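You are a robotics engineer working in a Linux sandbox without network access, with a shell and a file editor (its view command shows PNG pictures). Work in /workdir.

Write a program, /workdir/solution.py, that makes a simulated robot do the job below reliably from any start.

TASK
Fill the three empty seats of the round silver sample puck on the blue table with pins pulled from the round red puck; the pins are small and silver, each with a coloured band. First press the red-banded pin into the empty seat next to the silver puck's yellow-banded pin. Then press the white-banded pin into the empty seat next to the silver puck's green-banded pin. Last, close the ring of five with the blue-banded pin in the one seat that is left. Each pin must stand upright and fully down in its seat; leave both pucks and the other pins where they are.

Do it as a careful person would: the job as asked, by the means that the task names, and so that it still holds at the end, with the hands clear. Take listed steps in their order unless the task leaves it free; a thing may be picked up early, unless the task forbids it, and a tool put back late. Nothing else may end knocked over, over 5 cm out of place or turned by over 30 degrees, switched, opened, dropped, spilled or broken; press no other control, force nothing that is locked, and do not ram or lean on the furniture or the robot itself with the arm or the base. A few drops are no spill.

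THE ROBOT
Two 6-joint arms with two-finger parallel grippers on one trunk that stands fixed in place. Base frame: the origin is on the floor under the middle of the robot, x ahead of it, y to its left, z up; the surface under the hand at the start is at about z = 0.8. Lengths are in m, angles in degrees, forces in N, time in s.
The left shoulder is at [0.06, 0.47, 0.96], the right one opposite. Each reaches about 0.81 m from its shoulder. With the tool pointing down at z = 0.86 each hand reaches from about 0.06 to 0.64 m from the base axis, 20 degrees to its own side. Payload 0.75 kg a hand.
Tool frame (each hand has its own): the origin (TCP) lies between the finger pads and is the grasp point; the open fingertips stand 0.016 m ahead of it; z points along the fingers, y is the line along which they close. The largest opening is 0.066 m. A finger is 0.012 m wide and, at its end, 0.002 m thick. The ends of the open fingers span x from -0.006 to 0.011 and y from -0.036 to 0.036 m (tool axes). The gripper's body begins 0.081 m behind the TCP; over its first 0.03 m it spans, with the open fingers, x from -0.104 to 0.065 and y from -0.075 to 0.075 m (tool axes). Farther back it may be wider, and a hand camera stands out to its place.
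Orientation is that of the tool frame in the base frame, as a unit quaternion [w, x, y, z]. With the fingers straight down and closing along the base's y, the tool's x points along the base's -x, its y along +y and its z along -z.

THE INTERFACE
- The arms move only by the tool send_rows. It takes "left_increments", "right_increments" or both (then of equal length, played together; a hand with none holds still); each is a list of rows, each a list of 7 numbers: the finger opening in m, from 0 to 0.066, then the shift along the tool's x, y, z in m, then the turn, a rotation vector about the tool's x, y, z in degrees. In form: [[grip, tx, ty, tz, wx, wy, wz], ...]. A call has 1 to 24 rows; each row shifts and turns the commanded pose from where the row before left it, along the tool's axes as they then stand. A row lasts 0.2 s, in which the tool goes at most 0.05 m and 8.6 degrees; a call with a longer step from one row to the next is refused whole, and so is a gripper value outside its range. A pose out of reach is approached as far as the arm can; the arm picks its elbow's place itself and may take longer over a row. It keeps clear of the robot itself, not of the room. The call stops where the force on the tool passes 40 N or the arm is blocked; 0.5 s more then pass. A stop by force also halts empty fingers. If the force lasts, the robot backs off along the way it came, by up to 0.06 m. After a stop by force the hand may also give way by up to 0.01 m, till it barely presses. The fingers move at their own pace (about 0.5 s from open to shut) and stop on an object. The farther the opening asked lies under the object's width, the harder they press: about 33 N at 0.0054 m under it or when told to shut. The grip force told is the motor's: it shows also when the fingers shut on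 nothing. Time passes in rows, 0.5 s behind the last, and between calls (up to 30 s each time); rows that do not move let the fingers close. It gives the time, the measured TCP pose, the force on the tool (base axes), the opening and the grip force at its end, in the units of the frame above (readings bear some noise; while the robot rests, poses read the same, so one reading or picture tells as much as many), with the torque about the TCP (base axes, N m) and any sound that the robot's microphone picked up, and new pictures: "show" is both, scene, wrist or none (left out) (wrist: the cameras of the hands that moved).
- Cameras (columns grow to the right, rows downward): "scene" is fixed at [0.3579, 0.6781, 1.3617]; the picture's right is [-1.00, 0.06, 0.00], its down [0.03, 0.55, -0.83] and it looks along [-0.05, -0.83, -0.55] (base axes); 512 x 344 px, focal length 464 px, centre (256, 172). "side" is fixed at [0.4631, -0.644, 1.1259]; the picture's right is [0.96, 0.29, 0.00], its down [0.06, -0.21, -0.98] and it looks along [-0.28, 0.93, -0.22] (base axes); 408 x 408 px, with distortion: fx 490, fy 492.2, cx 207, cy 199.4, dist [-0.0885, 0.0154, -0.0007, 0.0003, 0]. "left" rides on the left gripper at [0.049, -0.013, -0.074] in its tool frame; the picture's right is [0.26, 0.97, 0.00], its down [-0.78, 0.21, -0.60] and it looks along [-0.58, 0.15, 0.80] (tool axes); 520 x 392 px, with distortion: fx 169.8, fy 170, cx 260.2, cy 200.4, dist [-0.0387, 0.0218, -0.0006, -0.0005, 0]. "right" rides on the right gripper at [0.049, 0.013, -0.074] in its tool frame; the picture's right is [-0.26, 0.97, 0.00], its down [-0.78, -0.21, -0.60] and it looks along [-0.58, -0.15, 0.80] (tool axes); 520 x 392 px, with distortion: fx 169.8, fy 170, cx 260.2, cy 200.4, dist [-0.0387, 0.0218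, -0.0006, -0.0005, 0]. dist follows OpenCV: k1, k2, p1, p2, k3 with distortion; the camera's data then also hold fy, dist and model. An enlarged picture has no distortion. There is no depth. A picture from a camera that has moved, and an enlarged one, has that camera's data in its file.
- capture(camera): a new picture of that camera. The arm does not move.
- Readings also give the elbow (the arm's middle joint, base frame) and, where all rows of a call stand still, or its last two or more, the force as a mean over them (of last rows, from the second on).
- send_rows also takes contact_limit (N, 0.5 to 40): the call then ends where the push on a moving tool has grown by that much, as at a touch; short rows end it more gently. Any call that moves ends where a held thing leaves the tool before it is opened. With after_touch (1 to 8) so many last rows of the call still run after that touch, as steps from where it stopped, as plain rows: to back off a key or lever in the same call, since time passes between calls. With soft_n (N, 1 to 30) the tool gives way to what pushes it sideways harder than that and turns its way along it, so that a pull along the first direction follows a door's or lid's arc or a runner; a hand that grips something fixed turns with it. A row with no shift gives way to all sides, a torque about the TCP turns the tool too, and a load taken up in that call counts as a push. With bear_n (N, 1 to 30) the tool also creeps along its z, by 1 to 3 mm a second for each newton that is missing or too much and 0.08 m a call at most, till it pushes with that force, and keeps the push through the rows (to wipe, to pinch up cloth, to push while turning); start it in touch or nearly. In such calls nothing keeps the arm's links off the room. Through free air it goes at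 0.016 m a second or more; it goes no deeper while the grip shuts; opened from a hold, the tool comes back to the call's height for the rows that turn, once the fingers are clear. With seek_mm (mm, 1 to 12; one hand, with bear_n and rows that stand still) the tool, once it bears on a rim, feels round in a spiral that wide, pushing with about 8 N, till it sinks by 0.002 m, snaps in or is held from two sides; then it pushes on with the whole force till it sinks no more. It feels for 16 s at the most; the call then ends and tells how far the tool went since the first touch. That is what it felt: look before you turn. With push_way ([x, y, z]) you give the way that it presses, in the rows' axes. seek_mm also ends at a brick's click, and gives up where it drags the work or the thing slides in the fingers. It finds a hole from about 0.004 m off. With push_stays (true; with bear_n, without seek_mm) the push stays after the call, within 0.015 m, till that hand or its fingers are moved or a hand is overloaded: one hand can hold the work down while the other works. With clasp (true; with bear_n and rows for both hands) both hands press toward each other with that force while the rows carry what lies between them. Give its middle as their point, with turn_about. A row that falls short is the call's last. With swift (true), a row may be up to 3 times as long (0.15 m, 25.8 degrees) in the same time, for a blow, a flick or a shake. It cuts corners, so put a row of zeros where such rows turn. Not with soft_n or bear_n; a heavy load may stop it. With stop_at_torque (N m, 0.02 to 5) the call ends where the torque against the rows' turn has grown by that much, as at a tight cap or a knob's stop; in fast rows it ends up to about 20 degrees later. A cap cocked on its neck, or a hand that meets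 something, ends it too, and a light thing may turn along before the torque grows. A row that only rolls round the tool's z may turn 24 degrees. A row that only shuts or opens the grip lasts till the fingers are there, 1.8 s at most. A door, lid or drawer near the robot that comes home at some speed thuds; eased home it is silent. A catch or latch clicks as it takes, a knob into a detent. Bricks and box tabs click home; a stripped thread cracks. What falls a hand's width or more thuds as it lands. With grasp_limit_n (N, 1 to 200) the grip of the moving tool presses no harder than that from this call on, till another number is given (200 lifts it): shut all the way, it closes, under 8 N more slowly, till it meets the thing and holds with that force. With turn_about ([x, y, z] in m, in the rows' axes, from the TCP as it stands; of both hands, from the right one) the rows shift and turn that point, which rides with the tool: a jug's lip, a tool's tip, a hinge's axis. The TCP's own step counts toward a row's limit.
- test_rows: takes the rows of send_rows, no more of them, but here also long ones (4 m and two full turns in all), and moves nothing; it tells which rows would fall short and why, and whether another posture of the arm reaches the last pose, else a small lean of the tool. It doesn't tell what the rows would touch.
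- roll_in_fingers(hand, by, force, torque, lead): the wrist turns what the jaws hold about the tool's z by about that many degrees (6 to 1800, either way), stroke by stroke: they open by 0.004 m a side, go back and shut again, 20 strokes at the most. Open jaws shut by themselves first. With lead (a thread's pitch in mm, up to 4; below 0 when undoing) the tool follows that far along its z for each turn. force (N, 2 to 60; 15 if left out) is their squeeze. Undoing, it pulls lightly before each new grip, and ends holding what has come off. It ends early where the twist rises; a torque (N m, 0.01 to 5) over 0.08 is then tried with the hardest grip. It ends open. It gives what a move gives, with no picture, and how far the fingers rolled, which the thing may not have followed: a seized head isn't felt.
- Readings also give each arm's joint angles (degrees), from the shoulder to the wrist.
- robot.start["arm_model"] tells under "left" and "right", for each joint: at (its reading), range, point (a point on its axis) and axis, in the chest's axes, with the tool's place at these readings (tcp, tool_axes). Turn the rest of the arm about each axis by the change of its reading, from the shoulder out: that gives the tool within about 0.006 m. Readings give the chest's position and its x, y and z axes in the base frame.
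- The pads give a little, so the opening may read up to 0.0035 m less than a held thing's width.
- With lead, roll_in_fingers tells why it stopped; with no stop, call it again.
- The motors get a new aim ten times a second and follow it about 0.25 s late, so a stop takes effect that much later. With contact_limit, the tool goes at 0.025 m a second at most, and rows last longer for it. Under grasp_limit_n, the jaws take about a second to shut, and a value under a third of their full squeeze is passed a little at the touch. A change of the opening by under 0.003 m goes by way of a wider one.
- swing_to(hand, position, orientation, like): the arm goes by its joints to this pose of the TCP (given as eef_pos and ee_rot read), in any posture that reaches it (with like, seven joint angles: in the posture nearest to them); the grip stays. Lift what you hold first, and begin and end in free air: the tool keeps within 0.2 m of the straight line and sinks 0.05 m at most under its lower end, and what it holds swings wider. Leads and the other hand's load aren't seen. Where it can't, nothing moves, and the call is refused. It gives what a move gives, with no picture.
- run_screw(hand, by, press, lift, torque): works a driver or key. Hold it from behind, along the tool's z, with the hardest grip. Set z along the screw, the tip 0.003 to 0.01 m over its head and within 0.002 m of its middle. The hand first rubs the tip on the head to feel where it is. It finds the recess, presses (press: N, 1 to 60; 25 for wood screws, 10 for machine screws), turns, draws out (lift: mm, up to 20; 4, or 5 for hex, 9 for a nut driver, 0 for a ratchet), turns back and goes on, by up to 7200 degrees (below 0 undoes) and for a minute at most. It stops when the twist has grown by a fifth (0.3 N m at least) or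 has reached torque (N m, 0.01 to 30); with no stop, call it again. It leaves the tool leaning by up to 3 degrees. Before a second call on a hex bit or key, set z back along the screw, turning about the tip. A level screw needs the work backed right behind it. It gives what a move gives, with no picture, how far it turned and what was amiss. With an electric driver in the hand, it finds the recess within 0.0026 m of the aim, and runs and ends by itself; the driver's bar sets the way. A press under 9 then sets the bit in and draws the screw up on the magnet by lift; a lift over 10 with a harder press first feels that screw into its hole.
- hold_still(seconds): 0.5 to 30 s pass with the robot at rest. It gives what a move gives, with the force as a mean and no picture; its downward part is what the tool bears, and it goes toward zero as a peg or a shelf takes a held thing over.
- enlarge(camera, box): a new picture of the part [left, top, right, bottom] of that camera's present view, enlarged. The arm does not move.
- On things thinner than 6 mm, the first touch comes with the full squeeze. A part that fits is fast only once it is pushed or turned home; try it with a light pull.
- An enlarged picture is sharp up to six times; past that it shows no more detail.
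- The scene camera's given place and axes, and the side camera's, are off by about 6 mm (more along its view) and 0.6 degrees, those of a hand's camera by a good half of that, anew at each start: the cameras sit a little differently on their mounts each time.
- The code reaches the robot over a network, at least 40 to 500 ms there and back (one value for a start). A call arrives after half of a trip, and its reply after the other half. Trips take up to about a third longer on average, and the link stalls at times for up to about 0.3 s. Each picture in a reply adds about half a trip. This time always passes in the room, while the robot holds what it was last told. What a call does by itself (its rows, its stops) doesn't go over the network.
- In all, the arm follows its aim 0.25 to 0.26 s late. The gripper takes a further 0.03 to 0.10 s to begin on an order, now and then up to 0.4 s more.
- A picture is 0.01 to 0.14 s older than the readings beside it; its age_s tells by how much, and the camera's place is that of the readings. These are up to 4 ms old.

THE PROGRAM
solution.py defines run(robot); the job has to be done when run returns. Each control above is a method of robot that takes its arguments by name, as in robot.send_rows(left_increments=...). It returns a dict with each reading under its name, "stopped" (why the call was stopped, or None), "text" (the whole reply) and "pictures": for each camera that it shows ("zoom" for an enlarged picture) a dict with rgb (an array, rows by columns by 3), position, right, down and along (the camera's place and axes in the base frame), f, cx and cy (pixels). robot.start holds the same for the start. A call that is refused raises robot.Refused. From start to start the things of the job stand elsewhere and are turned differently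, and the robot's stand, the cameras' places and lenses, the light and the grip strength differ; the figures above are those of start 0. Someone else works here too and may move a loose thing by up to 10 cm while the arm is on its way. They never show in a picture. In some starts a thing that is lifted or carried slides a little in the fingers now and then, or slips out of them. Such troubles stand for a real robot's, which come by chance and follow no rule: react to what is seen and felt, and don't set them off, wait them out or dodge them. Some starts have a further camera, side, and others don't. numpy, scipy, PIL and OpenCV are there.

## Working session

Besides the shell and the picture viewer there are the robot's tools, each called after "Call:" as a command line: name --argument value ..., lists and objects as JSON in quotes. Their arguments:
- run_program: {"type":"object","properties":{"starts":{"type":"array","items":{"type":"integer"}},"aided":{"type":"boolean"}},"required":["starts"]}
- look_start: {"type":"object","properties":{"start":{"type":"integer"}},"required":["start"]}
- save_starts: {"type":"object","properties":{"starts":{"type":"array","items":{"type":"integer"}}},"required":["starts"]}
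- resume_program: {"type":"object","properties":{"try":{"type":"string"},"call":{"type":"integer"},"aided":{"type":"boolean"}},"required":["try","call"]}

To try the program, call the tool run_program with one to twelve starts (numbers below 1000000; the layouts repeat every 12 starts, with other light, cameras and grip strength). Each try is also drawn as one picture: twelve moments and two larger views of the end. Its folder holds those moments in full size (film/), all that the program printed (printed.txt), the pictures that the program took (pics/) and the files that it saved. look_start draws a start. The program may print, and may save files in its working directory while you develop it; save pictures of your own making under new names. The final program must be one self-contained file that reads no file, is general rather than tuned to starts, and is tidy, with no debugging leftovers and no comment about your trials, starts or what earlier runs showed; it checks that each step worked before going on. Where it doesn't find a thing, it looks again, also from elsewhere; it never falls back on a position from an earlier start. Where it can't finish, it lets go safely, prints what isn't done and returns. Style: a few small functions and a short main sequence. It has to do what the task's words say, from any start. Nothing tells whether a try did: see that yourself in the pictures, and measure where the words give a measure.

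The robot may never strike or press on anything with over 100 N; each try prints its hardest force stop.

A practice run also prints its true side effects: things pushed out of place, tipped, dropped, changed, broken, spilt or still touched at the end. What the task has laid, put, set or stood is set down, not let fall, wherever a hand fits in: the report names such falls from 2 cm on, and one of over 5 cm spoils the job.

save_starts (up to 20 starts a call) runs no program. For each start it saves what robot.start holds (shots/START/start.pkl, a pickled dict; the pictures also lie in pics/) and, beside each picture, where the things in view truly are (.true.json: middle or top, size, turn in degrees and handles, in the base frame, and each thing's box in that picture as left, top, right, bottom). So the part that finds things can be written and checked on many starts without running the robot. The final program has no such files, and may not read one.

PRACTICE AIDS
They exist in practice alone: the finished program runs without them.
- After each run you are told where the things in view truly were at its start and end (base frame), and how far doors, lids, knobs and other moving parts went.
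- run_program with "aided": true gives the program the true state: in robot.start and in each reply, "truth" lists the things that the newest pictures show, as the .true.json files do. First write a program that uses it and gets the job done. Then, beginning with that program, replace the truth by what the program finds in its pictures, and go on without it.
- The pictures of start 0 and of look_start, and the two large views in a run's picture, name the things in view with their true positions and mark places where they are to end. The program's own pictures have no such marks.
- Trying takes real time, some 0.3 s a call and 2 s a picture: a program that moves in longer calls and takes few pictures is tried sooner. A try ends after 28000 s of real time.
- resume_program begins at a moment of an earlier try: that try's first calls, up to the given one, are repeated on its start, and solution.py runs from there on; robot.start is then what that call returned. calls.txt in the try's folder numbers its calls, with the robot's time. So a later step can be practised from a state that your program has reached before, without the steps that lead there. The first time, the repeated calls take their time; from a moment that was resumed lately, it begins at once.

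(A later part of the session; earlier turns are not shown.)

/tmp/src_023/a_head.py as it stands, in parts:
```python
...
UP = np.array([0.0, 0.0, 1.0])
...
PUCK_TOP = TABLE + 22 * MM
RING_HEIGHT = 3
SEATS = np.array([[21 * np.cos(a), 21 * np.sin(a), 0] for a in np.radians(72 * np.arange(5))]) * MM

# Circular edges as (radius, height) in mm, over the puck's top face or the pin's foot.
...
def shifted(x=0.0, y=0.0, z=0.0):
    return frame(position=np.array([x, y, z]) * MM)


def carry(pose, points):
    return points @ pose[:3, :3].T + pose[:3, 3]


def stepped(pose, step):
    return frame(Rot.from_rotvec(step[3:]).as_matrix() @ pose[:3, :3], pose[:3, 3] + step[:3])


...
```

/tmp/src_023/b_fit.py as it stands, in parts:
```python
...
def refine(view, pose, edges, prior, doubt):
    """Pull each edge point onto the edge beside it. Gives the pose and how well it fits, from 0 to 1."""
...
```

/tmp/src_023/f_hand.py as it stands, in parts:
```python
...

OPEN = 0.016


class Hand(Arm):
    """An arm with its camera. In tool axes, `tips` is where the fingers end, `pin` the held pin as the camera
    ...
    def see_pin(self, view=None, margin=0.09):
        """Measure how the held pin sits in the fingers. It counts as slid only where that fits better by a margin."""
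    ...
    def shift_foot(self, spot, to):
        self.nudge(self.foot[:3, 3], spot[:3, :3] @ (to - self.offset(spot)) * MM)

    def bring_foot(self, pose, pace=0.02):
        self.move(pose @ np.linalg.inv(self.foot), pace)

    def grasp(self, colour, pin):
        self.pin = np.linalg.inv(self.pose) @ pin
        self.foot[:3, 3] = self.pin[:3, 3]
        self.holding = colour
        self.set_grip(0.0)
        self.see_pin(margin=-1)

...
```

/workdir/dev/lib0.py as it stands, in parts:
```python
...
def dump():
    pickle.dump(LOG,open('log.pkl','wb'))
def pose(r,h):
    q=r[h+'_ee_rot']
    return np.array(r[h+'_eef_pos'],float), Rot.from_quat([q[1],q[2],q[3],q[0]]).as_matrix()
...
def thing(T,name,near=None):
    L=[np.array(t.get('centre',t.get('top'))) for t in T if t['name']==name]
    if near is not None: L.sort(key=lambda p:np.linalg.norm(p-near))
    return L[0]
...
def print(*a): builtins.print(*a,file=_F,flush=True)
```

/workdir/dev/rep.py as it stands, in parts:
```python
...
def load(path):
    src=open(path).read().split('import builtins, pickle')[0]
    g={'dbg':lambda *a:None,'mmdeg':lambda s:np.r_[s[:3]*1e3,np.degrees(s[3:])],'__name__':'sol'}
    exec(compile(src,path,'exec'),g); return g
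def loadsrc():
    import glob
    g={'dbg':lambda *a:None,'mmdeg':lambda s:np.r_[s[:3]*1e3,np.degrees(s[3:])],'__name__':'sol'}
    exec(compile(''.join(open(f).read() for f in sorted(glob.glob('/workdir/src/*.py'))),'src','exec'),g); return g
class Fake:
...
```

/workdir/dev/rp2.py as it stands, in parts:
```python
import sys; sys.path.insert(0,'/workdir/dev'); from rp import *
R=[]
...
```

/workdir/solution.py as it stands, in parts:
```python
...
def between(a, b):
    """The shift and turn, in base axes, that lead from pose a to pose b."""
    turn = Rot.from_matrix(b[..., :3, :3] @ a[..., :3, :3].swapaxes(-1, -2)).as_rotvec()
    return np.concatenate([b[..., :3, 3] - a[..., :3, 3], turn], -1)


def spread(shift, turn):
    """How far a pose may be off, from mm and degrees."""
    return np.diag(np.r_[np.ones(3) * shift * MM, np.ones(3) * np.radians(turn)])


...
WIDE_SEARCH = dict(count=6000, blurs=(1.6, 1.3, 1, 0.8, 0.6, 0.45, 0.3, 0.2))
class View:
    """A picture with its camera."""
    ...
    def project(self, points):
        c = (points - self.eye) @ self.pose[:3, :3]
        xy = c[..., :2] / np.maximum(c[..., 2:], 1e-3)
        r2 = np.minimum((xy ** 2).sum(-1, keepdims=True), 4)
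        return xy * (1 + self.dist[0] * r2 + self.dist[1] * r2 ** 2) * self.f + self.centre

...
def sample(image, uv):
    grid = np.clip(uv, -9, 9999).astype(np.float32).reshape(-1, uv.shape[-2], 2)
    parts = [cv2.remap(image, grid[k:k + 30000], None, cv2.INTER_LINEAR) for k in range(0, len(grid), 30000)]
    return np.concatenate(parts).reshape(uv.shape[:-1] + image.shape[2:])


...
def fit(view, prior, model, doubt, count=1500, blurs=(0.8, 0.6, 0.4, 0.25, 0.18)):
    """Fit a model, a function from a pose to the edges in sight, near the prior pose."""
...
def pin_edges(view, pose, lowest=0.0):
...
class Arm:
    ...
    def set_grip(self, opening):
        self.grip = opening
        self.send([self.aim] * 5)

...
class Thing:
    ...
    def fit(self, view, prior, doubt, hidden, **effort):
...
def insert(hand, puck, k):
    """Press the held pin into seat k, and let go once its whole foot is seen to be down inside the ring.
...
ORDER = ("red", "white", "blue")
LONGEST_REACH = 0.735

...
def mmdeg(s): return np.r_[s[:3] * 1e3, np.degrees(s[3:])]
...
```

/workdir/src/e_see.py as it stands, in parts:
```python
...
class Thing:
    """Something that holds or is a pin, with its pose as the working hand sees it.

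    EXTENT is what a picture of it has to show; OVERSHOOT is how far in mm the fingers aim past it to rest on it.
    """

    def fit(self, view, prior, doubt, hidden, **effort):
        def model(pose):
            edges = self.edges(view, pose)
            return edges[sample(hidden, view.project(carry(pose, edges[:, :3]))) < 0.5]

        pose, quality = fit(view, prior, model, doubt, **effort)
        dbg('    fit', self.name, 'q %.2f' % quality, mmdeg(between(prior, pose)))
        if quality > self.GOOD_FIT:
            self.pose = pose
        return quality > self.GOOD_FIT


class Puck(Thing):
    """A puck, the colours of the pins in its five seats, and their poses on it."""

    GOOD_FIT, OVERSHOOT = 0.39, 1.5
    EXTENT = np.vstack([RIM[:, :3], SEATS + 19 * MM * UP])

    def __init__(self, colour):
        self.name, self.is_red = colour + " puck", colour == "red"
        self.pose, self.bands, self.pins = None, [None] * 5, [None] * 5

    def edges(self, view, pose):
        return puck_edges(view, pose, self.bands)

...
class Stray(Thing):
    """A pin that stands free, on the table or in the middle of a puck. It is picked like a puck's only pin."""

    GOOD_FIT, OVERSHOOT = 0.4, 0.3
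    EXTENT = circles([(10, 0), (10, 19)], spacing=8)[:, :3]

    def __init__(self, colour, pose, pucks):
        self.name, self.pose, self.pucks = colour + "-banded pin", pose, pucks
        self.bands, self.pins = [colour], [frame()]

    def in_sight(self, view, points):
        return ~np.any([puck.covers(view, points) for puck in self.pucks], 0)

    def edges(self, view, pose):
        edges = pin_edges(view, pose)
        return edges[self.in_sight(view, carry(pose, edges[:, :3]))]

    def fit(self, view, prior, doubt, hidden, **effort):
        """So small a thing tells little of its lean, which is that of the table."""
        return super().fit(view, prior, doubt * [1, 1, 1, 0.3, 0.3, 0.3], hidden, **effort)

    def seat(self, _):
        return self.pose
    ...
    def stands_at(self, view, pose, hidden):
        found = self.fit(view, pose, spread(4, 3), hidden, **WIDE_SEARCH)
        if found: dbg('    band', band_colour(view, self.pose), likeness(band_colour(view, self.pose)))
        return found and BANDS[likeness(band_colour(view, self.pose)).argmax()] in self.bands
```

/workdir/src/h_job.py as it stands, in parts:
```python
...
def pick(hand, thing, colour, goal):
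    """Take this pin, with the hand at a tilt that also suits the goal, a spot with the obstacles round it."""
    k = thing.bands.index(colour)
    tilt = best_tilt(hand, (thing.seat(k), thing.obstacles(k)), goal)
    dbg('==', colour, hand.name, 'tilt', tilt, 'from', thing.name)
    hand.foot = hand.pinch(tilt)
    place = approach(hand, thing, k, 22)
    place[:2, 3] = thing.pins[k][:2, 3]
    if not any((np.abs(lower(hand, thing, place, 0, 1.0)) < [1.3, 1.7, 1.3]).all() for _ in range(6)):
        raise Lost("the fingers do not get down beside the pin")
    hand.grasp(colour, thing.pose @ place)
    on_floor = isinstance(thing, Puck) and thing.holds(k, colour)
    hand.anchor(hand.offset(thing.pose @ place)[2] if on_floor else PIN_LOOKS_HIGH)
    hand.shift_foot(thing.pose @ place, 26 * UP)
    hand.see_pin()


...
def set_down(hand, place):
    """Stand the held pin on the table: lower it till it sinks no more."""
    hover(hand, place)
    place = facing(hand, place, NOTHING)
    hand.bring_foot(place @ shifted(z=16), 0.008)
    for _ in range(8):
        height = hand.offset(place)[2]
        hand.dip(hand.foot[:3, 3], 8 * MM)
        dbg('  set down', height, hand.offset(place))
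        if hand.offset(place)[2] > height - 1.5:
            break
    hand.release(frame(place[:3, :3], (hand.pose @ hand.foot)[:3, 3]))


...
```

View /tmp/m.png

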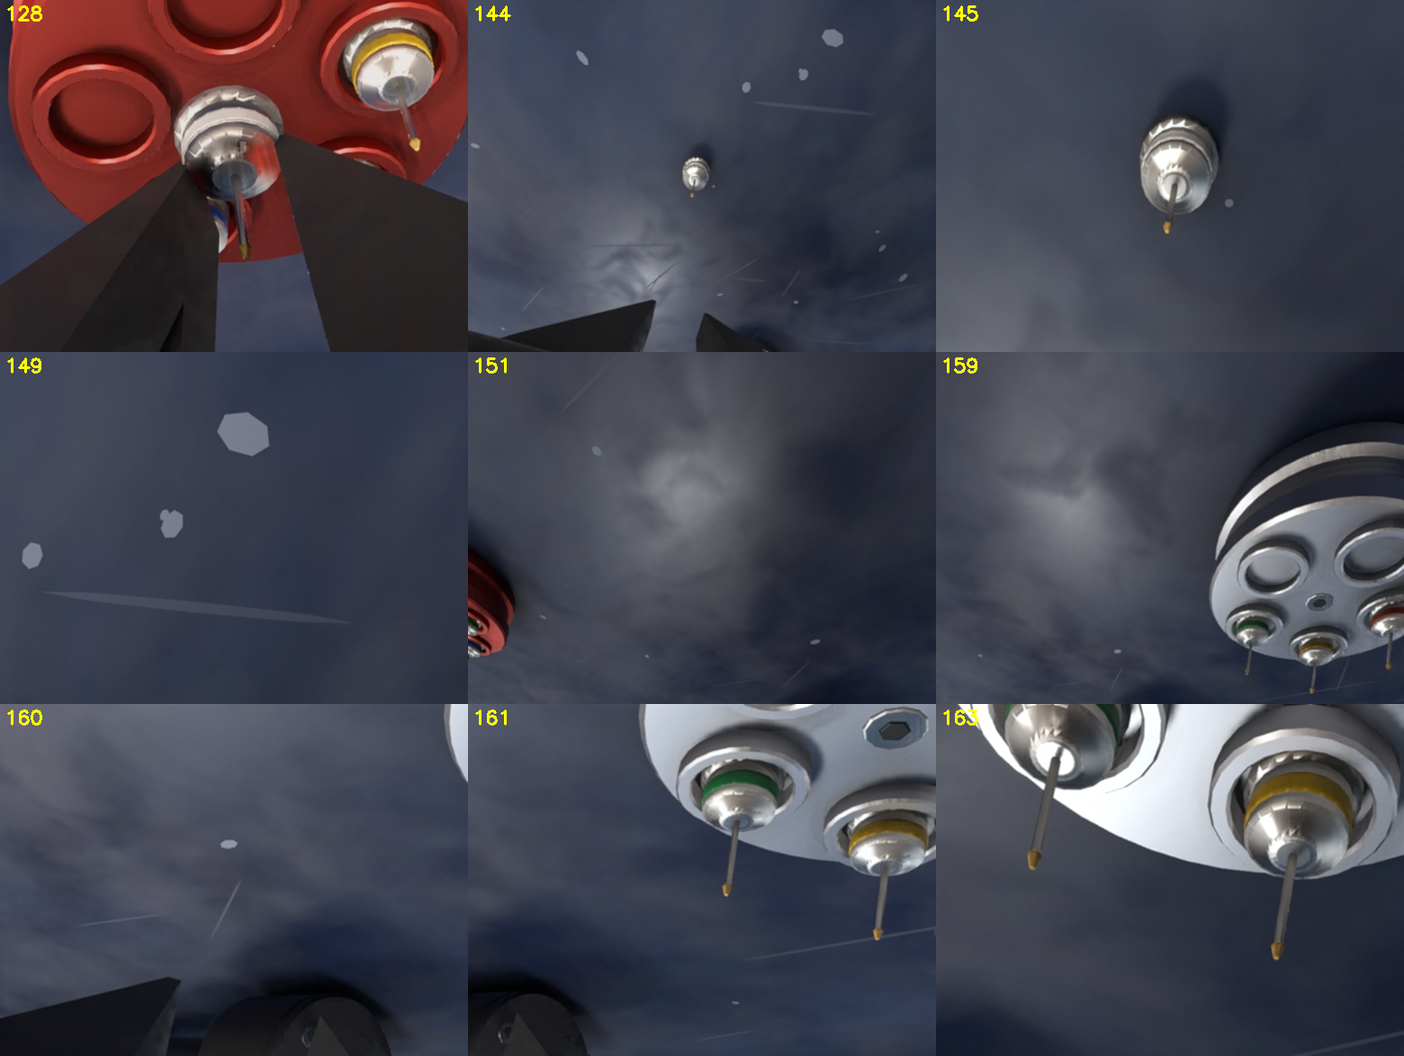

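```bash
cd /workdir; cat dev/rep.py | head -40; grep -E "survey|tips" runs/026_start63/out.txt | cut -c1-160
```

```text
"""replay a logged run through a solution file; collect see_pin and read_pins calls"""
import pickle,sys,os,numpy as np
def load(path):
    src=open(path).read().split('import builtins, pickle')[0]
    g={'dbg':lambda *a:None,'mmdeg':lambda s:np.r_[s[:3]*1e3,np.degrees(s[3:])],'__name__':'sol'}
    exec(compile(src,path,'exec'),g); return g
def loadsrc():
    import glob
    g={'dbg':lambda *a:None,'mmdeg':lambda s:np.r_[s[:3]*1e3,np.degrees(s[3:])],'__name__':'sol'}
    exec(compile(''.join(open(f).read() for f in sorted(glob.glob('/workdir/src/*.py'))),'src','exec'),g); return g
class Fake:
    class Refused(Exception): pass
    def __init__(s,L): s.L=L; s.i=0; s.start=L[0][2]
    def __getattr__(s,n):
        def f(**kw):
            s.i+=1; assert s.L[s.i][0]==n,(s.i,n,s.L[s.i][0]); return s.L[s.i][2]
        return f
if __name__=='__main__':
    run=sys.argv[1]; g=load(f'/workdir/runs/{run}/solution.py'); L=pickle.load(open(f'/workdir/runs/{run}/log.pkl','rb')); F=Fake(L); out=[]; reads=[]
    H=g['Hand']; old=H.see_pin; P=g['Puck']; oldr=P.read_pins
    def see(s,view=None):
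        prior=s.pin.copy(); old(s,view)
        out.append(dict(i=F.i,pic=L[F.i][2]['pictures']['zoom'],cam=s.lens.pose.copy(),pose=s.pose.copy(),prior=prior,post=s.pin.copy(),close=view is not None,tips=s.tips.copy(),gap=s.gap,truth=L[F.i][2].get('truth')))
    def rd(s,view):
        oldr(s,view); reads.append(dict(i=F.i,pic=L[F.i][2]['pictures']['zoom'],cam=view.pose.copy(),pose=s.pose.copy(),name=s.name,bands=list(s.bands),truth=L[F.i][2].get('truth')))
    H.see_pin=see; P.read_pins=rd
    try: g['run'](F)
    except Exception as e: print(run,repr(e))
    os.makedirs('/workdir/data',exist_ok=True)
    pickle.dump(out,open(f'/workdir/data/pins_{run}.pkl','wb')); pickle.dump(reads,open(f'/workdir/data/reads_{run}.pkl','wb')); print(run,len(out),F.i,len(L))
  7   tips 0.84 [-1.86 -2.77  3.75  0.05 -0.02 -0.01]
 10   survey silver puck ['yellow', None, None, None, 'green'] rim 0.1 [519.06 -77.61 819.68] lean 3.0 ok
 16   tips 0.87 [-1.04 -1.59  0.53  0.05  0.   -0.04]
 19   survey red puck ['blue', 'green', 'yellow', 'white', 'red'] rim 0.2 [ 383.4  -304.62  819.07] lean 4.1 ok
 81   survey silver puck ['yellow', None, None, None, 'green'] rim 0.2 [519.44 -77.27 819.71] lean 3.0 ok
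102   survey silver puck ['yellow', 'red', None, None, 'green'] rim 0.1 [518.99 -76.16 819.21] lean 3.0 ok
108   survey red puck ['blue', 'green', 'yellow', 'white', None] rim 0.2 [ 384.24 -302.04  819.4 ] lean 4.4 ok
```

```bash
cd /workdir; cat > dev/strayfit.py <<'E'
import sys,pickle,numpy as np,cv2
sys.path.insert(0,'/workdir/dev'); from rep import *; from mont import mont
np.set_printoptions(precision=2,suppress=True,linewidth=200)
cases=[]
for run in sys.argv[1:]:
    g=load(f'/workdir/runs/{run}/solution.py'); L=pickle.load(open(f'/workdir/runs/{run}/log.pkl','rb')); F=Fake(L)
    if run.startswith('026'): g['LONGEST_REACH']=0.55
    S=g['Stray']; old=S.stands_at
    def st(s,view,pose,hidden,old=old,F=F,L=L,run=run):
        r=old(s,view,pose,hidden); cases.append(dict(run=run,i=F.i,pic=L[F.i][2]['pictures']['zoom'],cam=view.pose.copy(),pose=pose,found=r)); return r
    S.stands_at=st
    try: g['run'](F)
    except Exception as e: print(run,repr(e))
pickle.dump(cases,open('/workdir/data/strays_%s.pkl'%sys.argv[1],'wb')); print(len(cases))
E
for r in 026_start55 026_start61 026_start63 023_start48; do python3 dev/strayfit.py $r & done; wait
cat > /tmp/t.py <<'E'
import sys,pickle,glob,numpy as np
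sys.path.insert(0,'/workdir/dev'); from rep import *
np.set_printoptions(precision=1,suppress=True,linewidth=200)
g=loadsrc(); globals().update({k:v for k,v in g.items() if not k.startswith('__')})
for f in sorted(glob.glob('/workdir/data/strays_*')):
  for c in pickle.load(open(f,'rb')):
    v=View(c['pic']); v.pose=c['cam']; out=[]
    for sh,t in ((4,.9),(4,3),(8,3),(8,1.5)):
        p,q=fit(v,c['pose'],lambda p:pin_edges(v,p),spread(sh,t),**WIDE_SEARCH); out.append('%.2f %s'%(q,mmdeg(between(c['pose'],p))[:5]))
    print(c['run'],c['i'],c['found'],' | '.join(out))
E
python3 /tmp/t.py
```

```text
023_start48 AssertionError((34, 'enlarge', 'send_rows'))
0
026_start63 ValueError('cannot reshape array of size 0 into shape (0,2)')
13
3
Looking again: the pin is not in the fingers.
Looking again: the pin is not in the fingers.
5
026_start55 58 True 0.67 [-0.3  1.   1.   0.1 -0.2] | 0.67 [-0.4  1.1  1.   0.2 -0.3] | 0.67 [-0.4  1.1  1.1  0.1 -0.3] | 0.67 [-0.4  1.1  1.1  0.1 -0.3]
026_start55 163 True 0.62 [ 0.2 -0.8 -1.1 -0.8 -0.5] | 0.64 [-0.4 -0.2  0.3 -1.9 -1.3] | 0.64 [-0.4 -0.2  0.2 -1.9 -1.3] | 0.63 [ 0.  -0.7 -0.8 -1.3 -0.8]
026_start55 268 True 0.62 [-0.3  1.2  0.5 -0.2  0.3] | 0.62 [-0.3  1.3  0.6 -0.4  0.4] | 0.62 [-0.3  1.4  0.7 -0.4  0.4] | 0.62 [-0.3  1.4  0.7 -0.4  0.3]
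026_start61 56 True 0.61 [-1.1  1.5  2.5 -0.2 -0. ] | 0.42 [ 1.7 -1.7 -2.7 -8.4 -9.4] | 0.44 [ 2.1 -2.8 -5.  -4.7 -3.8] | 0.62 [-1.2  1.6  2.8 -0.3 -0.1]
026_start61 92 True 0.62 [-1.1  1.1  1.1 -0.2 -0.2] | 0.50 [ 0.4 -0.5 -1.2 -4.1 -4.5] | 0.39 [ 3.  -3.7 -6.9 -5.  -6.8] | 0.63 [-1.1  1.2  1.4 -0.3 -0.3]
026_start61 187 True 0.57 [ 0.3  0.3 -0.3  0.   0.1] | 0.57 [ 0.3  0.3 -0.3  0.1  0.2] | 0.57 [ 0.3  0.2 -0.5  0.1  0.3] | 0.57 [ 0.3  0.3 -0.4  0.1  0.2]
026_start61 270 True 0.61 [-1.1  0.9  2.3  0.5  0.3] | 0.40 [ 2.7 -1.5 -3.4 -3.2 -8.2] | 0.39 [ 4.3 -2.7 -7.1 -2.7 -7.7] | 0.61 [-1.1  1.   2.3  0.7  0.3]
026_start61 308 True 0.58 [-0.8  1.5  1.8  0.1 -0.5] | 0.42 [ 3.1 -1.2 -4.9 -2.6 -6.6] | 0.43 [ 4.4 -2.2 -8.3 -1.9 -5.9] | 0.59 [-0.8  1.6  2.   0.1 -0.7]
026_start63 50 True 0.57 [ 0.   1.   2.   0.4 -0.2] | 0.46 [ 0.9 -0.5 -0.  -6.1 -2.2] | 0.44 [ 3.6 -3.6 -7.5 -3.1 -4.8] | 0.57 [ 0.   1.   2.1  0.5 -0.3]
026_start63 145 False 0.33 [ 1.2 -1.1 -0.8 -0.2 -0.2] | 0.47 [ 2.6 -2.7 -2.2 -4.9 -4.6] | 0.43 [ 3.4 -3.9 -4.9 -4.7 -4.5] | 0.42 [  4.1  -5.  -10.   -1.   -1.3]
026_start63 146 False 0.09 [-0.1  0.5 -1.1 -0.   0. ] | 0.11 [-0.7  8.3 -7.1 -0.7 -0.6] | 0.10 [-2.3 10.6 -4.7 -0.2 -0.2] | 0.10 [-2.3 10.7 -4.7 -0.2 -0.1]
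026_start63 147 False 0.11 [-0.3 -3.7  3.2  0.  -0.1] | 0.11 [-0.2 -3.7  3.1 -0.3 -1.1] | 0.11 [-0.3 -2.   1.4  0.6 -1.3] | 0.11 [ 0.  -4.1  2.7 -0.1 -0.3]
026_start63 148 False 0.09 [11.2  7.7  1.  -0.1  0.2] | 0.08 [11.   7.5  1.  -0.1  1.4] | 0.08 [10.7  9.7 -0.2  0.  -0.2] | 0.09 [10.4  9.   2.4 -0.   0.2]
026_start63 149 False 0.05 [-0.1  1.1 -0.3 -0.1 -0.1] | 0.03 [-0.2  1.4 -0.9 -0.9 -0.5] | 0.02 [23.2  3.5  9.8 -0.3  0.1] | 0.06 [ 0.4  1.1 -1.9 -0.2 -0.3]
026_start63 152 False 0.04 [4.3 0.9 4.1 0.  0. ] | 0.02 [ 1.4 -3.4  4.2 -0.1 -0.1] | 0.04 [ 7.2 -4.7 13.  -0.   0.2] | 0.04 [ 7.6 -5.6 12.9  0.1 -0. ]
026_start63 153 False 0.01 [-2.1 -3.4  2.1  0.  -0. ] | 0.01 [-3.  -5.1  3.1  0.3 -0.1] | 0.01 [-2.6 -6.6  1.2 -0.1  0.2] | 0.00 [-2.3 -6.4  0.5  0.   0. ]
026_start63 154 False 0.03 [ 9.3 -0.9 11.5  0.   0.1] | 0.04 [ 4.4 -3.5  6.9  0.5  0.8] | 0.03 [11.8 -7.3 21.2  0.1  0.2] | 0.05 [11.6 -6.6 20.5  0.   0. ]
026_start63 155 False 0.04 [ 9.1  0.4 10.2 -0.   0.1] | 0.04 [ 9.1  0.4 10.1 -0.1  0.7] | 0.04 [ 8.6 -1.6 10.9 -0.3  0. ] | 0.04 [ 8.2  0.8 11.4 -0.   0. ]
026_start63 156 False 0.02 [ 6.2  7.9 -2.2 -0.1  0.1] | 0.04 [ 9.3  4.   6.7 -0.   1.1] | 0.03 [18.2 12.1  8.1 -0.5  0.2] | 0.04 [20.2 13.   6.7 -0.2  0.1]
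026_start63 160 False 0.12 [-0.2  0.3 -1.1  0.1 -0.2] | 0.13 [ 0.9 -0.9  1.5  1.5 -2. ] | 0.13 [ 1.5 -1.7  0.9  1.5 -2. ] | 0.12 [ 1.2 -2.1  0.9  0.4 -0.4]
026_start63 161 True 0.30 [-4.3  8.8 -8.2 -0.2 -0. ] | 0.30 [-4.5  8.7 -8.  -1.4 -0.5] | 0.57 [-43.5  33.8  23.4  -0.6   0.3] | 0.57 [-43.4  33.8  23.4  -0.5   0.3]
```

```bash
cd /workdir; cat > /tmp/t.py <<'E'
import sys,pickle,glob,numpy as np,time
sys.path.insert(0,'/workdir/dev'); from rep import *
np.set_printoptions(precision=1,suppress=True,linewidth=200)
g=loadsrc(); globals().update({k:v for k,v in g.items() if not k.startswith('__')})
rng=np.random.default_rng(1)
res=[]
for f in sorted(glob.glob('/workdir/data/strays_*')):
  for c in pickle.load(open(f,'rb')):
    if not (c['found'] and c['i']!=161 or c['i']==145): continue
    v=View(c['pic']); v.pose=c['cam']; M=lambda p:pin_edges(v,p)
    for rep in range(4):
        pose=stepped(c['pose'],np.r_[rng.normal(size=3)*1.5e-3,rng.normal(size=3)*0.015]) if rep else c['pose']
        D=spread(4,.9); out=[]
        p,q=fit(v,pose,M,D,**WIDE_SEARCH); out.append(q)
        out.append(fit(v,pose,M,D,count=12000,blurs=(0.8,0.6,0.45,0.3,0.2))[1])
        out.append(fit(v,pose,M,D,count=12000,blurs=(0.5,0.4,0.3,0.2))[1])
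        out.append(max(q,fit(v,p,M,spread(1.5,.5),count=6000,blurs=(0.4,0.3,0.25,0.18))[1]))
        out.append(max(q,fit(v,p,M,spread(2,.6),count=6000,blurs=(0.3,0.25,0.18))[1]))
        out.append(max(q,*[refine(v,p@shifted(z=k),M(p),pose,D)[1] for k in (-2,-1,1,2)]))
        res.append(out); print(c['run'],c['i'],np.array(out)*100)
res=np.array(res); print((res<res.max(1,keepdims=True)-0.06).sum(0),(res<0.5).sum(0))
E
python3 /tmp/t.py
```

```text
026_start55 58 [66.7 66.7 66.6 66.8 66.8 66.7]
026_start55 58 [66.1 66.1 66.1 67.  67.2 66.1]
026_start55 58 [66.7 66.7 66.7 66.8 66.9 66.7]
026_start55 58 [66.  66.  65.9 66.1 66.1 66. ]
026_start55 163 [62.  62.2 62.2 62.3 62.4 62.1]
026_start55 163 [60.4 60.4 60.4 60.9 61.2 60.4]
026_start55 163 [62.3 62.3 62.2 62.4 62.6 62.3]
026_start55 163 [58.1 58.2 58.3 59.2 59.5 58.1]
026_start55 268 [62.  62.  62.  62.  62.1 62. ]
026_start55 268 [62.6 62.6 62.6 62.7 62.7 62.7]
026_start55 268 [61.9 62.  62.  62.  62.1 62.1]
026_start55 268 [62.4 62.5 62.4 62.6 62.6 62.5]
026_start61 56 [61.5 61.4 61.4 61.7 61.7 61.7]
026_start61 56 [62.1 62.1 62.4 62.1 62.1 62.4]
026_start61 56 [61.5 61.9 61.6 61.7 61.6 61.9]
026_start61 56 [59.4 59.6 59.7 60.5 60.8 59.8]
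026_start61 92 [62.3 62.4 62.5 62.6 62.7 62.4]
026_start61 92 [61.3 61.3 61.3 61.9 61.8 61.4]
026_start61 92 [62.3 62.5 62.6 62.5 62.7 62.5]
026_start61 92 [61.8 61.5 61.9 62.3 62.4 61.9]
026_start61 187 [57.2 56.9 57.2 57.2 57.2 57.3]
026_start61 187 [57.4 56.9 56.6 57.4 57.4 57.8]
026_start61 187 [56.2 56.4 56.2 56.5 56.4 56.5]
026_start61 187 [56.6 56.5 56.6 56.8 57.  56.9]
026_start61 270 [60.9 61.  60.9 61.3 61.2 61. ]
026_start61 270 [60.9 60.7 60.7 61.  61.  60.9]
026_start61 270 [60.  59.6 60.  61.1 61.1 60.1]
026_start61 270 [57.8 58.1 58.  59.9 60.3 58. ]
026_start61 308 [58.2 58.7 58.7 59.2 59.2 59. ]
026_start61 308 [58.2 58.7 59.  59.  59.  58.8]
026_start61 308 [58.4 58.4 58.7 59.  58.9 58.7]
026_start61 308 [57.4 57.5 57.8 58.7 58.7 57.8]
026_start63 50 [56.9 56.9 57.  56.9 56.9 57.1]
026_start63 50 [57.1 57.  57.1 57.1 57.1 57.2]
026_start63 50 [56.1 56.  56.4 56.6 56.6 56.3]
026_start63 50 [56.5 56.4 56.6 56.9 56.9 56.7]
026_start63 145 [32.7 55.3 55.6 53.1 53.7 55.6]
026_start63 145 [38.3 47.3 47.4 44.4 46.4 48.6]
026_start63 145 [55.2 55.3 55.4 55.6 55.9 55.5]
026_start63 145 [32.5 50.8 50.8 48.2 49.  51.7]
[3 0 0 0 0 0] [3 1 1 2 2 1]
```

```bash
cd /workdir; python3 - <<'E'
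import pickle,numpy as np
for run,h,idx in (('026_start55','right',(38,39,40,41,248,249,250,251)),('026_start61','right',(36,37,38,39,258,259,260)),('026_start55','left',(79,81,178,180))):
    L=pickle.load(open(f'/workdir/runs/{run}/log.pkl','rb'))
    for i in idx:
        n,kw,r=L[i]
        if n!='send_rows': continue
        print(run,i,len(list(kw.values())[0]),r[h+'_eef_pos'],r[h+'_force'],r[h+'_finger_gap'],r['stopped'] and r['stopped'][:70],[l for l in r['text'].split('\n') if 'sound' in l or 'heard' in l], [(t['name'][:4],t['centre'],t['tilt']) for t in r.get('truth',[]) if t['name'].split()[0] in('red','white','blue') and 'pin' in t['name'] and t['centre'][2]<.83])
print(L[40][2]['text'][:1500])
E
sed -n '/^ 36 /,/^ 41 /p' runs/026_start55/out.txt | cut -c1-200
```

```text
026_start55 38 11 [0.5177, -0.0063, 0.8396] [-9.5, -9.8, -2.8] 0.0093 None [] [('red ', [0.521, -0.02, 0.824], 0)]
026_start55 39 9 [0.5169, -0.0078, 0.8312] [-7.0, -7.7, -2.9] 0.0093 None [] [('red ', [0.52, -0.022, 0.816], 1)]
026_start55 40 9 [0.5173, -0.008, 0.8244] [11.3, 12.5, -0.1] 0.0 stopped in row 6 (right hand): the force on the tool passed its limit  [] [('red ', [0.512, -0.028, 0.809], 1)]
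026_start55 41 5 [0.5171, -0.0085, 0.8242] [1.2, 0.7, -0.9] 0.0161 None [] [('red ', [0.512, -0.028, 0.809], 1)]
026_start55 248 11 [0.52, 0.003, 0.8408] [2.7, 3.7, -1.9] 0.009 None [] [('blue', [0.526, -0.01, 0.825], 1)]
026_start55 249 9 [0.5188, 0.001, 0.8292] [3.0, 2.5, -2.3] 0.009 None [] [('blue', [0.525, -0.013, 0.813], 2)]
026_start55 250 9 [0.5185, 0.0015, 0.8253] [9.9, 11.4, 0.4] 0.0 stopped in row 5 (right hand): the held thing left the tool; the comma [] [('blue', [0.479, -0.053, 0.809], 0)]
026_start55 251 5 [0.518, 0.0002, 0.8246] [0.8, 0.7, 0.9] 0.0163 None [] [('blue', [0.479, -0.053, 0.809], 0)]
026_start61 36 12 [0.4778, 0.0595, 0.8436] [-7.2, -8.4, -1.1] 0.0091 None [] []
026_start61 37 9 [0.4771, 0.058, 0.8325] [11.6, 16.5, 0.1] 0.0091 None [] [('red ', [0.476, 0.059, 0.82], 1)]
026_start61 38 9 [0.474, 0.0599, 0.823] [5.0, 7.6, 0.2] 0.0 stopped in row 7 (right hand): the force on the tool passed its limit  [] [('red ', [0.469, 0.055, 0.809], 1)]
026_start61 39 5 [0.4743, 0.0584, 0.8214] [-4.8, -7.1, -1.2] 0.0159 None [] [('red ', [0.468, 0.055, 0.809], 0)]
026_start61 258 9 [0.4842, 0.0586, 0.8256] [-4.5, -6.7, -0.9] 0.0091 None [] [('blue', [0.483, 0.06, 0.813], 2)]
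026_start61 259 9 [0.4893, 0.0531, 0.8198] [-3.7, -6.3, 4.7] 0.0091 stopped in row 7 (right hand): the force on the tool passed its limit  [] [('blue', [0.492, 0.059, 0.809], 1)]
026_start61 260 9 [0.4856, 0.0591, 0.8196] [0.6, 0.6, 0.4] 0.009 None [] [('blue', [0.489, 0.065, 0.809], 1)]
026_start55 79 7 [0.5101, -0.026, 0.8186] [2.1, -2.0, -2.1] 0.0161 None [] [('red ', [0.512, -0.028, 0.809], 1)]
026_start55 81 5 [0.5027, -0.0338, 0.8176] [2.9, -5.4, 5.3] 0.0091 stopped in row 1 (left hand): the force on the tool passed its limit a [] [('red ', [0.505, -0.035, 0.809], 1)]
026_start55 178 5 [0.5161, -0.0216, 0.8201] [-9.9, 9.3, -0.1] 0.0159 None [] [('whit', [0.518, -0.024, 0.809], 2)]
026_start55 180 5 [0.518, -0.0203, 0.8205] [10.1, -9.3, 1.0] 0.0092 stopped in row 1 (left hand): the force on the tool passed its limit a [] [('whit', [0.52, -0.021, 0.809], 1)]
time: 94.3
left_eef_pos: [0.271, 0.4211, 1.0776]
left_ee_rot: [-0.003, -0.004, 1.0, -0.003]
left_force: [0.2, 0.6, 0.3]
left_torque: [0.02, -0.01, -0.02]
left_finger_gap: 0.0161
left_grasp_force: 0.1
left_joint angles: [12.7, -26.7, 0.0, 112.4, 0.4, 94.6, 13.2]
left_elbow: [-0.0222, 0.4868, 1.2563]
right_eef_pos: [0.5173, -0.008, 0.8244]
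right_ee_rot: [0.237, -0.382, 0.892, 0.039]
right_force: [11.3, 12.5, -0.1]
right_torque: [-0.16, 0.27, -0.1]
right_finger_gap: 0.0
right_grasp_force: 25.2
right_joint angles: [47.4, 52.7, 0.0, 55.5, -9.6, 45.3, 6.1]
right_elbow: [0.2467, -0.268, 1.0938]
right joints allow a turn about the tool's z of: [170.0, -180.0]
chest position: [0.0, 0.0, 0.9599]
chest axes: [[1.0, 0.0, 0.0], [0.0, 1.0, 0.0], [0.0, 0.0, 1.0]]
stops so far: 1, the hardest at 40 N
stopped in row 6 (right hand): the force on the tool passed its limit at 40 N (the readings are from after the stop); the commanded pose is now the measured one
 36       dq [ 0.   -1.38  0.   -0.02  0.73  0.29] miss [ 0.03 -0.11  0.3   0.1  -0.53  0.07] sag [ 0.04 -0.7   0.15 -0.29 -0.32  0.07] [0.13 1.26 0.4  0.13 0.29 0.15] 0.63
 37       dq [18.14  3.19 -7.48 -8.57  6.91 17.06] miss [-0.01 -0.06  0.13 -0.54  0.23  0.24] sag [ 0.03 -0.67  0.07 -0.31 -0.18  0.05] [0.13 1.24 0.4  0.13 0.32 0.15] 0.64
 37   facing cost 0.0 clr 9.0 el 56 w 44 sw 0
 38       dq [-0.54  6.5  -1.97 -0.24 -4.83  1.  ] miss [ 0.13 -0.11  0.03 -0.02  0.08  0.05] sag [ 0.04 -0.65  0.02 -0.1  -0.27 -0.05] [0.13 1.26 0.41 0.11 0.3  0.14] 0.65
 39       dq [0.  0.7 0.  0.  0.  0. ] miss [-0.01  0.05 -0.01 -0.11  0.02 -0.21] sag [-0.02 -0.6   0.01 -0.09 -0.31 -0.07] [0.14 1.29 0.42 0.1  0.31 0.13] 0.65
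 39   set down 17.043355375112224 [-2.24  1.64  8.63]
 40    !! send_rows stopped in row 6 (right hand): the force on the tool passed its limit at 40 N (the readings are from after the stop); the commanded pose is now the measured one ['time: 94.3', "rig
 41   facing cost 0.0 clr 9.0 el 59 w 51 sw 0
```

```bash
cd /workdir; python3 - <<'E'
import sys; sys.path.insert(0,'dev'); from ed import *
sub('e_see.py','''    EXTENT is what a picture of it has to show; OVERSHOOT is how far in mm the fingers aim past it to rest on it.
''','''    EXTENT is what a picture of it has to show; OVERSHOOT is how far in mm the fingers aim past it to rest on it;
    GRIP is the opening with which its pin is first taken.
''')
sub('e_see.py','GOOD_FIT, OVERSHOOT = 0.39, 1.5','GOOD_FIT, OVERSHOOT, GRIP = 0.39, 1.5, FIRM')
sub('e_see.py','GOOD_FIT, OVERSHOOT = 0.4, 0.3','GOOD_FIT, OVERSHOOT, GRIP = 0.4, 0.3, GENTLE')
sub('e_see.py','''        edges = pin_edges(view, pose)
        return edges[self.in_sight(view, carry(pose, edges[:, :3]))]

    def fit(self, view, prior, doubt, hidden, **effort):
        """So small a thing tells little of its lean, which is that of the table."""
        return super().fit(view, prior, doubt * [1, 1, 1, 0.3, 0.3, 0.3], hidden, **effort)
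''','''        edges = pin_edges(view, pose)
        shown = self.in_sight(view, carry(pose, edges[:, :3]))
        return edges[shown & (shown.mean() > 0.6)]

    def fit(self, view, prior, doubt, hidden, **_):
        """So small a thing needs a fine search and tells little of its lean, which is that of the table."""
        return super().fit(view, prior, doubt * [1, 1, 1, 0.3, 0.3, 0.3], hidden, count=12000)
''')
sub('e_see.py','found = self.fit(view, pose, spread(4, 3), hidden, **WIDE_SEARCH)','found = self.fit(view, pose, spread(4, 3), hidden)')
sub('e_see.py','''            return edges[sample(hidden, view.project(carry(pose, edges[:, :3]))) < 0.5]
''','''            return edges[sample(hidden, view.project(carry(pose, edges[:, :3]))) < 0.5] if len(edges) else edges
''')
sub('f_hand.py','OPEN = 0.016\n\n\n','\n') if False else None
sub('f_hand.py','''OPEN = 0.016


''','''''')
sub('a_head.py','RING_HEIGHT = 3\n','RING_HEIGHT = 3\nOPEN, GENTLE, FIRM = 0.016, 0.009, 0.0\n')
sub('f_hand.py','def grasp(self, colour, pin):','def grasp(self, colour, pin, grip):')
sub('f_hand.py','self.set_grip(0.0)','self.set_grip(grip)')
sub('h_job.py','hand.grasp(colour, thing.pose @ place)','hand.grasp(colour, thing.pose @ place, thing.GRIP)')
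sub('h_job.py','''    hand.shift_foot(thing.pose @ place, 26 * UP)
    hand.see_pin()''','''    hand.shift_foot(thing.pose @ place, 26 * UP)
    hand.set_grip(FIRM)
    hand.see_pin()''')
sub('h_job.py','''    """Stand the held pin on the table: lower it till it sinks no more."""''','''    """Stand the held pin on the table: lower it, held gently lest it shoot out, till it sinks no more."""''')
sub('h_job.py','''    hand.bring_foot(place @ shifted(z=16), 0.008)
''','''    hand.bring_foot(place @ shifted(z=16), 0.008)
    hand.set_grip(GENTLE)
''')
E
sed -n 1,8p src/f_hand.py; python3 dev/build.py dev; echo "LONGEST_REACH = 0.55" >> solution.py
```

```text
# ---------------------------------------------------------------- the hand and its camera

class Hand(Arm):
    """An arm with its camera. In tool axes, `tips` is where the fingers end, `pin` the held pin as the camera
    makes it out, and `foot` where a pin's foot is or will be, with the axes in which it is to stand upright."""

    def __init__(self, robot, name):
        super().__init__(robot, name)
1101 lines
```

Call:
run_program --starts '[55,61,63]' --aided true

```text
start 55: the program ran to its end; ended at 775 s after 355 calls; force stops 2, the hardest at 40 N; side effects: none; picture: runs/027_start55/film.png
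truly, at the start (base frame, m): red sample pin middle [0.613, -0.171, 0.831], turned -90.0 degrees; seat of the silver sample puck top [0.52, 0.098, 0.822], turned -10.0 degrees; white sample pin middle [0.593, -0.157, 0.831], turned -90.0 degrees; seat of the silver sample puck top [0.537, 0.062, 0.822], turned -10.0 degrees; blue sample pin middle [0.633, -0.157, 0.831], turned -90.0 degrees; seat of the silver sample puck top [0.515, 0.074, 0.822], turned -10.0 degrees; yellow sample pin middle [0.544, 0.101, 0.831], turned -10.0 degrees; silver sample puck middle [0.534, 0.083, 0.812], turned -10.0 degrees; green sample pin middle [0.555, 0.079, 0.831], turned -10.0 degrees; yellow sample pin middle [0.601, -0.133, 0.831], turned -90.0 degrees; green sample pin middle [0.625, -0.133, 0.831], turned -90.0 degrees; red sample puck middle [0.613, -0.15, 0.812], turned -90.0 degrees
truly, at the end (base frame, m): red sample pin middle [0.516, 0.1, 0.831], turned -60.0 degrees; seat of the silver sample puck top [0.516, 0.1, 0.822], turned -11.0 degrees; white sample pin middle [0.533, 0.064, 0.831], turned -72.0 degrees; seat of the silver sample puck top [0.533, 0.063, 0.822], turned -11.0 degrees; blue sample pin middle [0.512, 0.076, 0.831], turned -62.0 degrees; seat of the silver sample puck top [0.511, 0.075, 0.822], turned -11.0 degrees
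truly, parts that move: x-ray start button slides from 0 (shut) to 3 (open) mm: -0 at the start, -0 to -0 on the way, -0 at the end; x-ray off button slides from 0 (shut) to 3 (open) mm: -0 at the start, -0 to -0 on the way, -0 at the end; left shutter button slides from 0 (shut) to 3 (open) mm: -0 at the start, -0 to -0 on the way, -0 at the end; table top drawer slides from 0 (shut) to 340 (open) mm: 0 at the start, 0 to 0 on the way, 0 at the end; scan button slides from 0 (shut) to 3 (open) mm: -0 at the start, -0 to -0 on the way, -0 at the end; right shutter button slides from 0 (shut) to 3 (open) mm: -0 at the start, -0 to -0 on the way, -0 at the end; voltage dial turns from 0 (shut) to 270 (open) degrees: 270 at the start, 270 to 270 on the way, 270 at the end
Looking again: the pin is not in the fingers.

start 61: the program ran to its end; ended at 962 s after 419 calls; force stops 1, the hardest at 40 N; side effects: none; picture: runs/027_start61/film.png
truly, at the start (base frame, m): red sample pin middle [0.485, -0.082, 0.831], turned -90.0 degrees; seat of the silver sample puck top [0.559, 0.055, 0.822], turned -23.0 degrees; white sample pin middle [0.465, -0.067, 0.831], turned -90.0 degrees; seat of the silver sample puck top [0.568, 0.016, 0.822], turned -23.0 degrees; blue sample pin middle [0.505, -0.067, 0.831], turned -90.0 degrees; seat of the silver sample puck top [0.55, 0.032, 0.822], turned -23.0 degrees; yellow sample pin middle [0.473, -0.044, 0.831], turned -90.0 degrees; green sample pin middle [0.497, -0.044, 0.831], turned -90.0 degrees; red sample puck middle [0.485, -0.061, 0.812], turned -90.0 degrees; yellow sample pin middle [0.584, 0.053, 0.831], turned -23.0 degrees; silver sample puck middle [0.57, 0.037, 0.812], turned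 -23.0 degrees; green sample pin middle [0.589, 0.029, 0.831], turned -23.0 degrees
truly, at the end (base frame, m): red sample pin middle [0.558, 0.056, 0.831], turned -80.0 degrees; seat of the silver sample puck top [0.557, 0.056, 0.822], turned -24.0 degrees; white sample pin middle [0.566, 0.017, 0.831], turned -76.0 degrees; seat of the silver sample puck top [0.566, 0.017, 0.822], turned -24.0 degrees; blue sample pin middle [0.548, 0.034, 0.831], turned -79.0 degrees; seat of the silver sample puck top [0.547, 0.034, 0.822], turned -24.0 degrees; x-ray lamp middle [0.664, -0.55, 0.885], turned -90.0 degrees
truly, parts that move: x-ray off button slides from 0 (shut) to 3 (open) mm: -0 at the start, -0 to -0 on the way, -0 at the end; left shutter button slides from 0 (shut) to 3 (open) mm: -0 at the start, -0 to -0 on the way, -0 at the end; x-ray start button slides from 0 (shut) to 3 (open) mm: -0 at the start, -0 to -0 on the way, -0 at the end; right shutter button slides from 0 (shut) to 3 (open) mm: -0 at the start, -0 to -0 on the way, -0 at the end; scan button slides from 0 (shut) to 3 (open) mm: -0 at the start, -0 to -0 on the way, -0 at the end
Looking again: the pin is not in the fingers.
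Looking again: the pin is not in the fingers.
Looking again: the pin is not in the fingers.

start 63: the program ran to its end; ended at 714 s after 309 calls; force stops 1, the hardest at 40 N; side effects: none; picture: runs/027_start63/film.png
truly, at the start (base frame, m): red sample pin middle [0.385, -0.32, 0.831], turned -90.0 degrees; seat of the silver sample puck top [0.532, -0.059, 0.822], turned -94.0 degrees; white sample pin middle [0.365, -0.306, 0.831], turned -90.0 degrees; seat of the silver sample puck top [0.498, -0.08, 0.822], turned -94.0 degrees; blue sample pin middle [0.405, -0.306, 0.831], turned -90.0 degrees; seat of the silver sample puck top [0.507, -0.057, 0.822], turned -94.0 degrees; yellow sample pin middle [0.373, -0.282, 0.831], turned -90.0 degrees; green sample pin middle [0.397, -0.282, 0.831], turned -90.0 degrees; red sample puck middle [0.385, -0.299, 0.812], turned -90.0 degrees; green sample pin middle [0.516, -0.096, 0.831], turned -94.0 degrees; silver sample puck middle [0.518, -0.075, 0.812], turned -94.0 degrees; yellow sample pin middle [0.537, -0.083, 0.831], turned -94.0 degrees; left shutter lamp middle [0.602, -0.523, 0.885], turned -90.0 degrees; x-ray lamp middle [0.563, -0.6, 0.885], turned -90.0 degrees; right shutter lamp middle [0.548, -0.676, 0.885], turned -90.0 degrees; left mirror knob middle [0.69, -0.538, 1.039], turned to 0.0 degrees (shut -150.0, open 150.0)
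truly, at the end (base frame, m): red sample pin middle [0.528, -0.058, 0.831], turned -16.0 degrees; seat of the silver sample puck top [0.528, -0.057, 0.822], turned -93.0 degrees; white sample pin middle [0.495, -0.079, 0.831], turned -3.0 degrees; seat of the silver sample puck top [0.494, -0.078, 0.822], turned -93.0 degrees; blue sample pin middle [0.504, -0.056, 0.831], turned -23.0 degrees; seat of the silver sample puck top [0.503, -0.055, 0.822], turned -93.0 degrees; yellow sample pin middle [0.373, -0.281, 0.831], turned -93.0 degrees; red sample puck middle [0.384, -0.299, 0.812], turned -93.0 degrees; green sample pin middle [0.398, -0.283, 0.831], turned -93.0 degrees; x-ray lamp middle [0.563, -0.6, 0.885], turned -90.0 degrees; left shutter lamp middle [0.602, -0.523, 0.885], turned -90.0 degrees; right shutter lamp middle [0.548, -0.676, 0.885], turned -90.0 degrees; left mirror knob middle [0.69, -0.538, 1.039], turned to 0.0 degrees (shut -150.0, open 150.0); tool head middle [0.605, -0.304, 0.825], turned 147.0 degrees
truly, parts that move: left mirror knob turns from -150 (shut) to 150 (open) degrees: 0 at the start, 0 to 0 on the way, 0 at the end; left shutter button slides from 0 (shut) to 3 (open) mm: -0 at the start, -0 to -0 on the way, -0 at the end; x-ray off button slides from 0 (shut) to 3 (open) mm: -0 at the start, -0 to -0 on the way, -0 at the end; right shutter button slides from 0 (shut) to 3 (open) mm: -0 at the start, -0 to -0 on the way, -0 at the end; scan button slides from 0 (shut) to 3 (open) mm: -0 at the start, -0 to -0 on the way, -0 at the end; x-ray start button slides from 0 (shut) to 3 (open) mm: -0 at the start, -0 to -0 on the way, -0 at the end; cold stream switch turns from 0 (shut) to 90 (open) degrees: 90 at the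 start, 90 to 90 on the way, 90 at the end
Looking again: the pin is not in the fingers.
```

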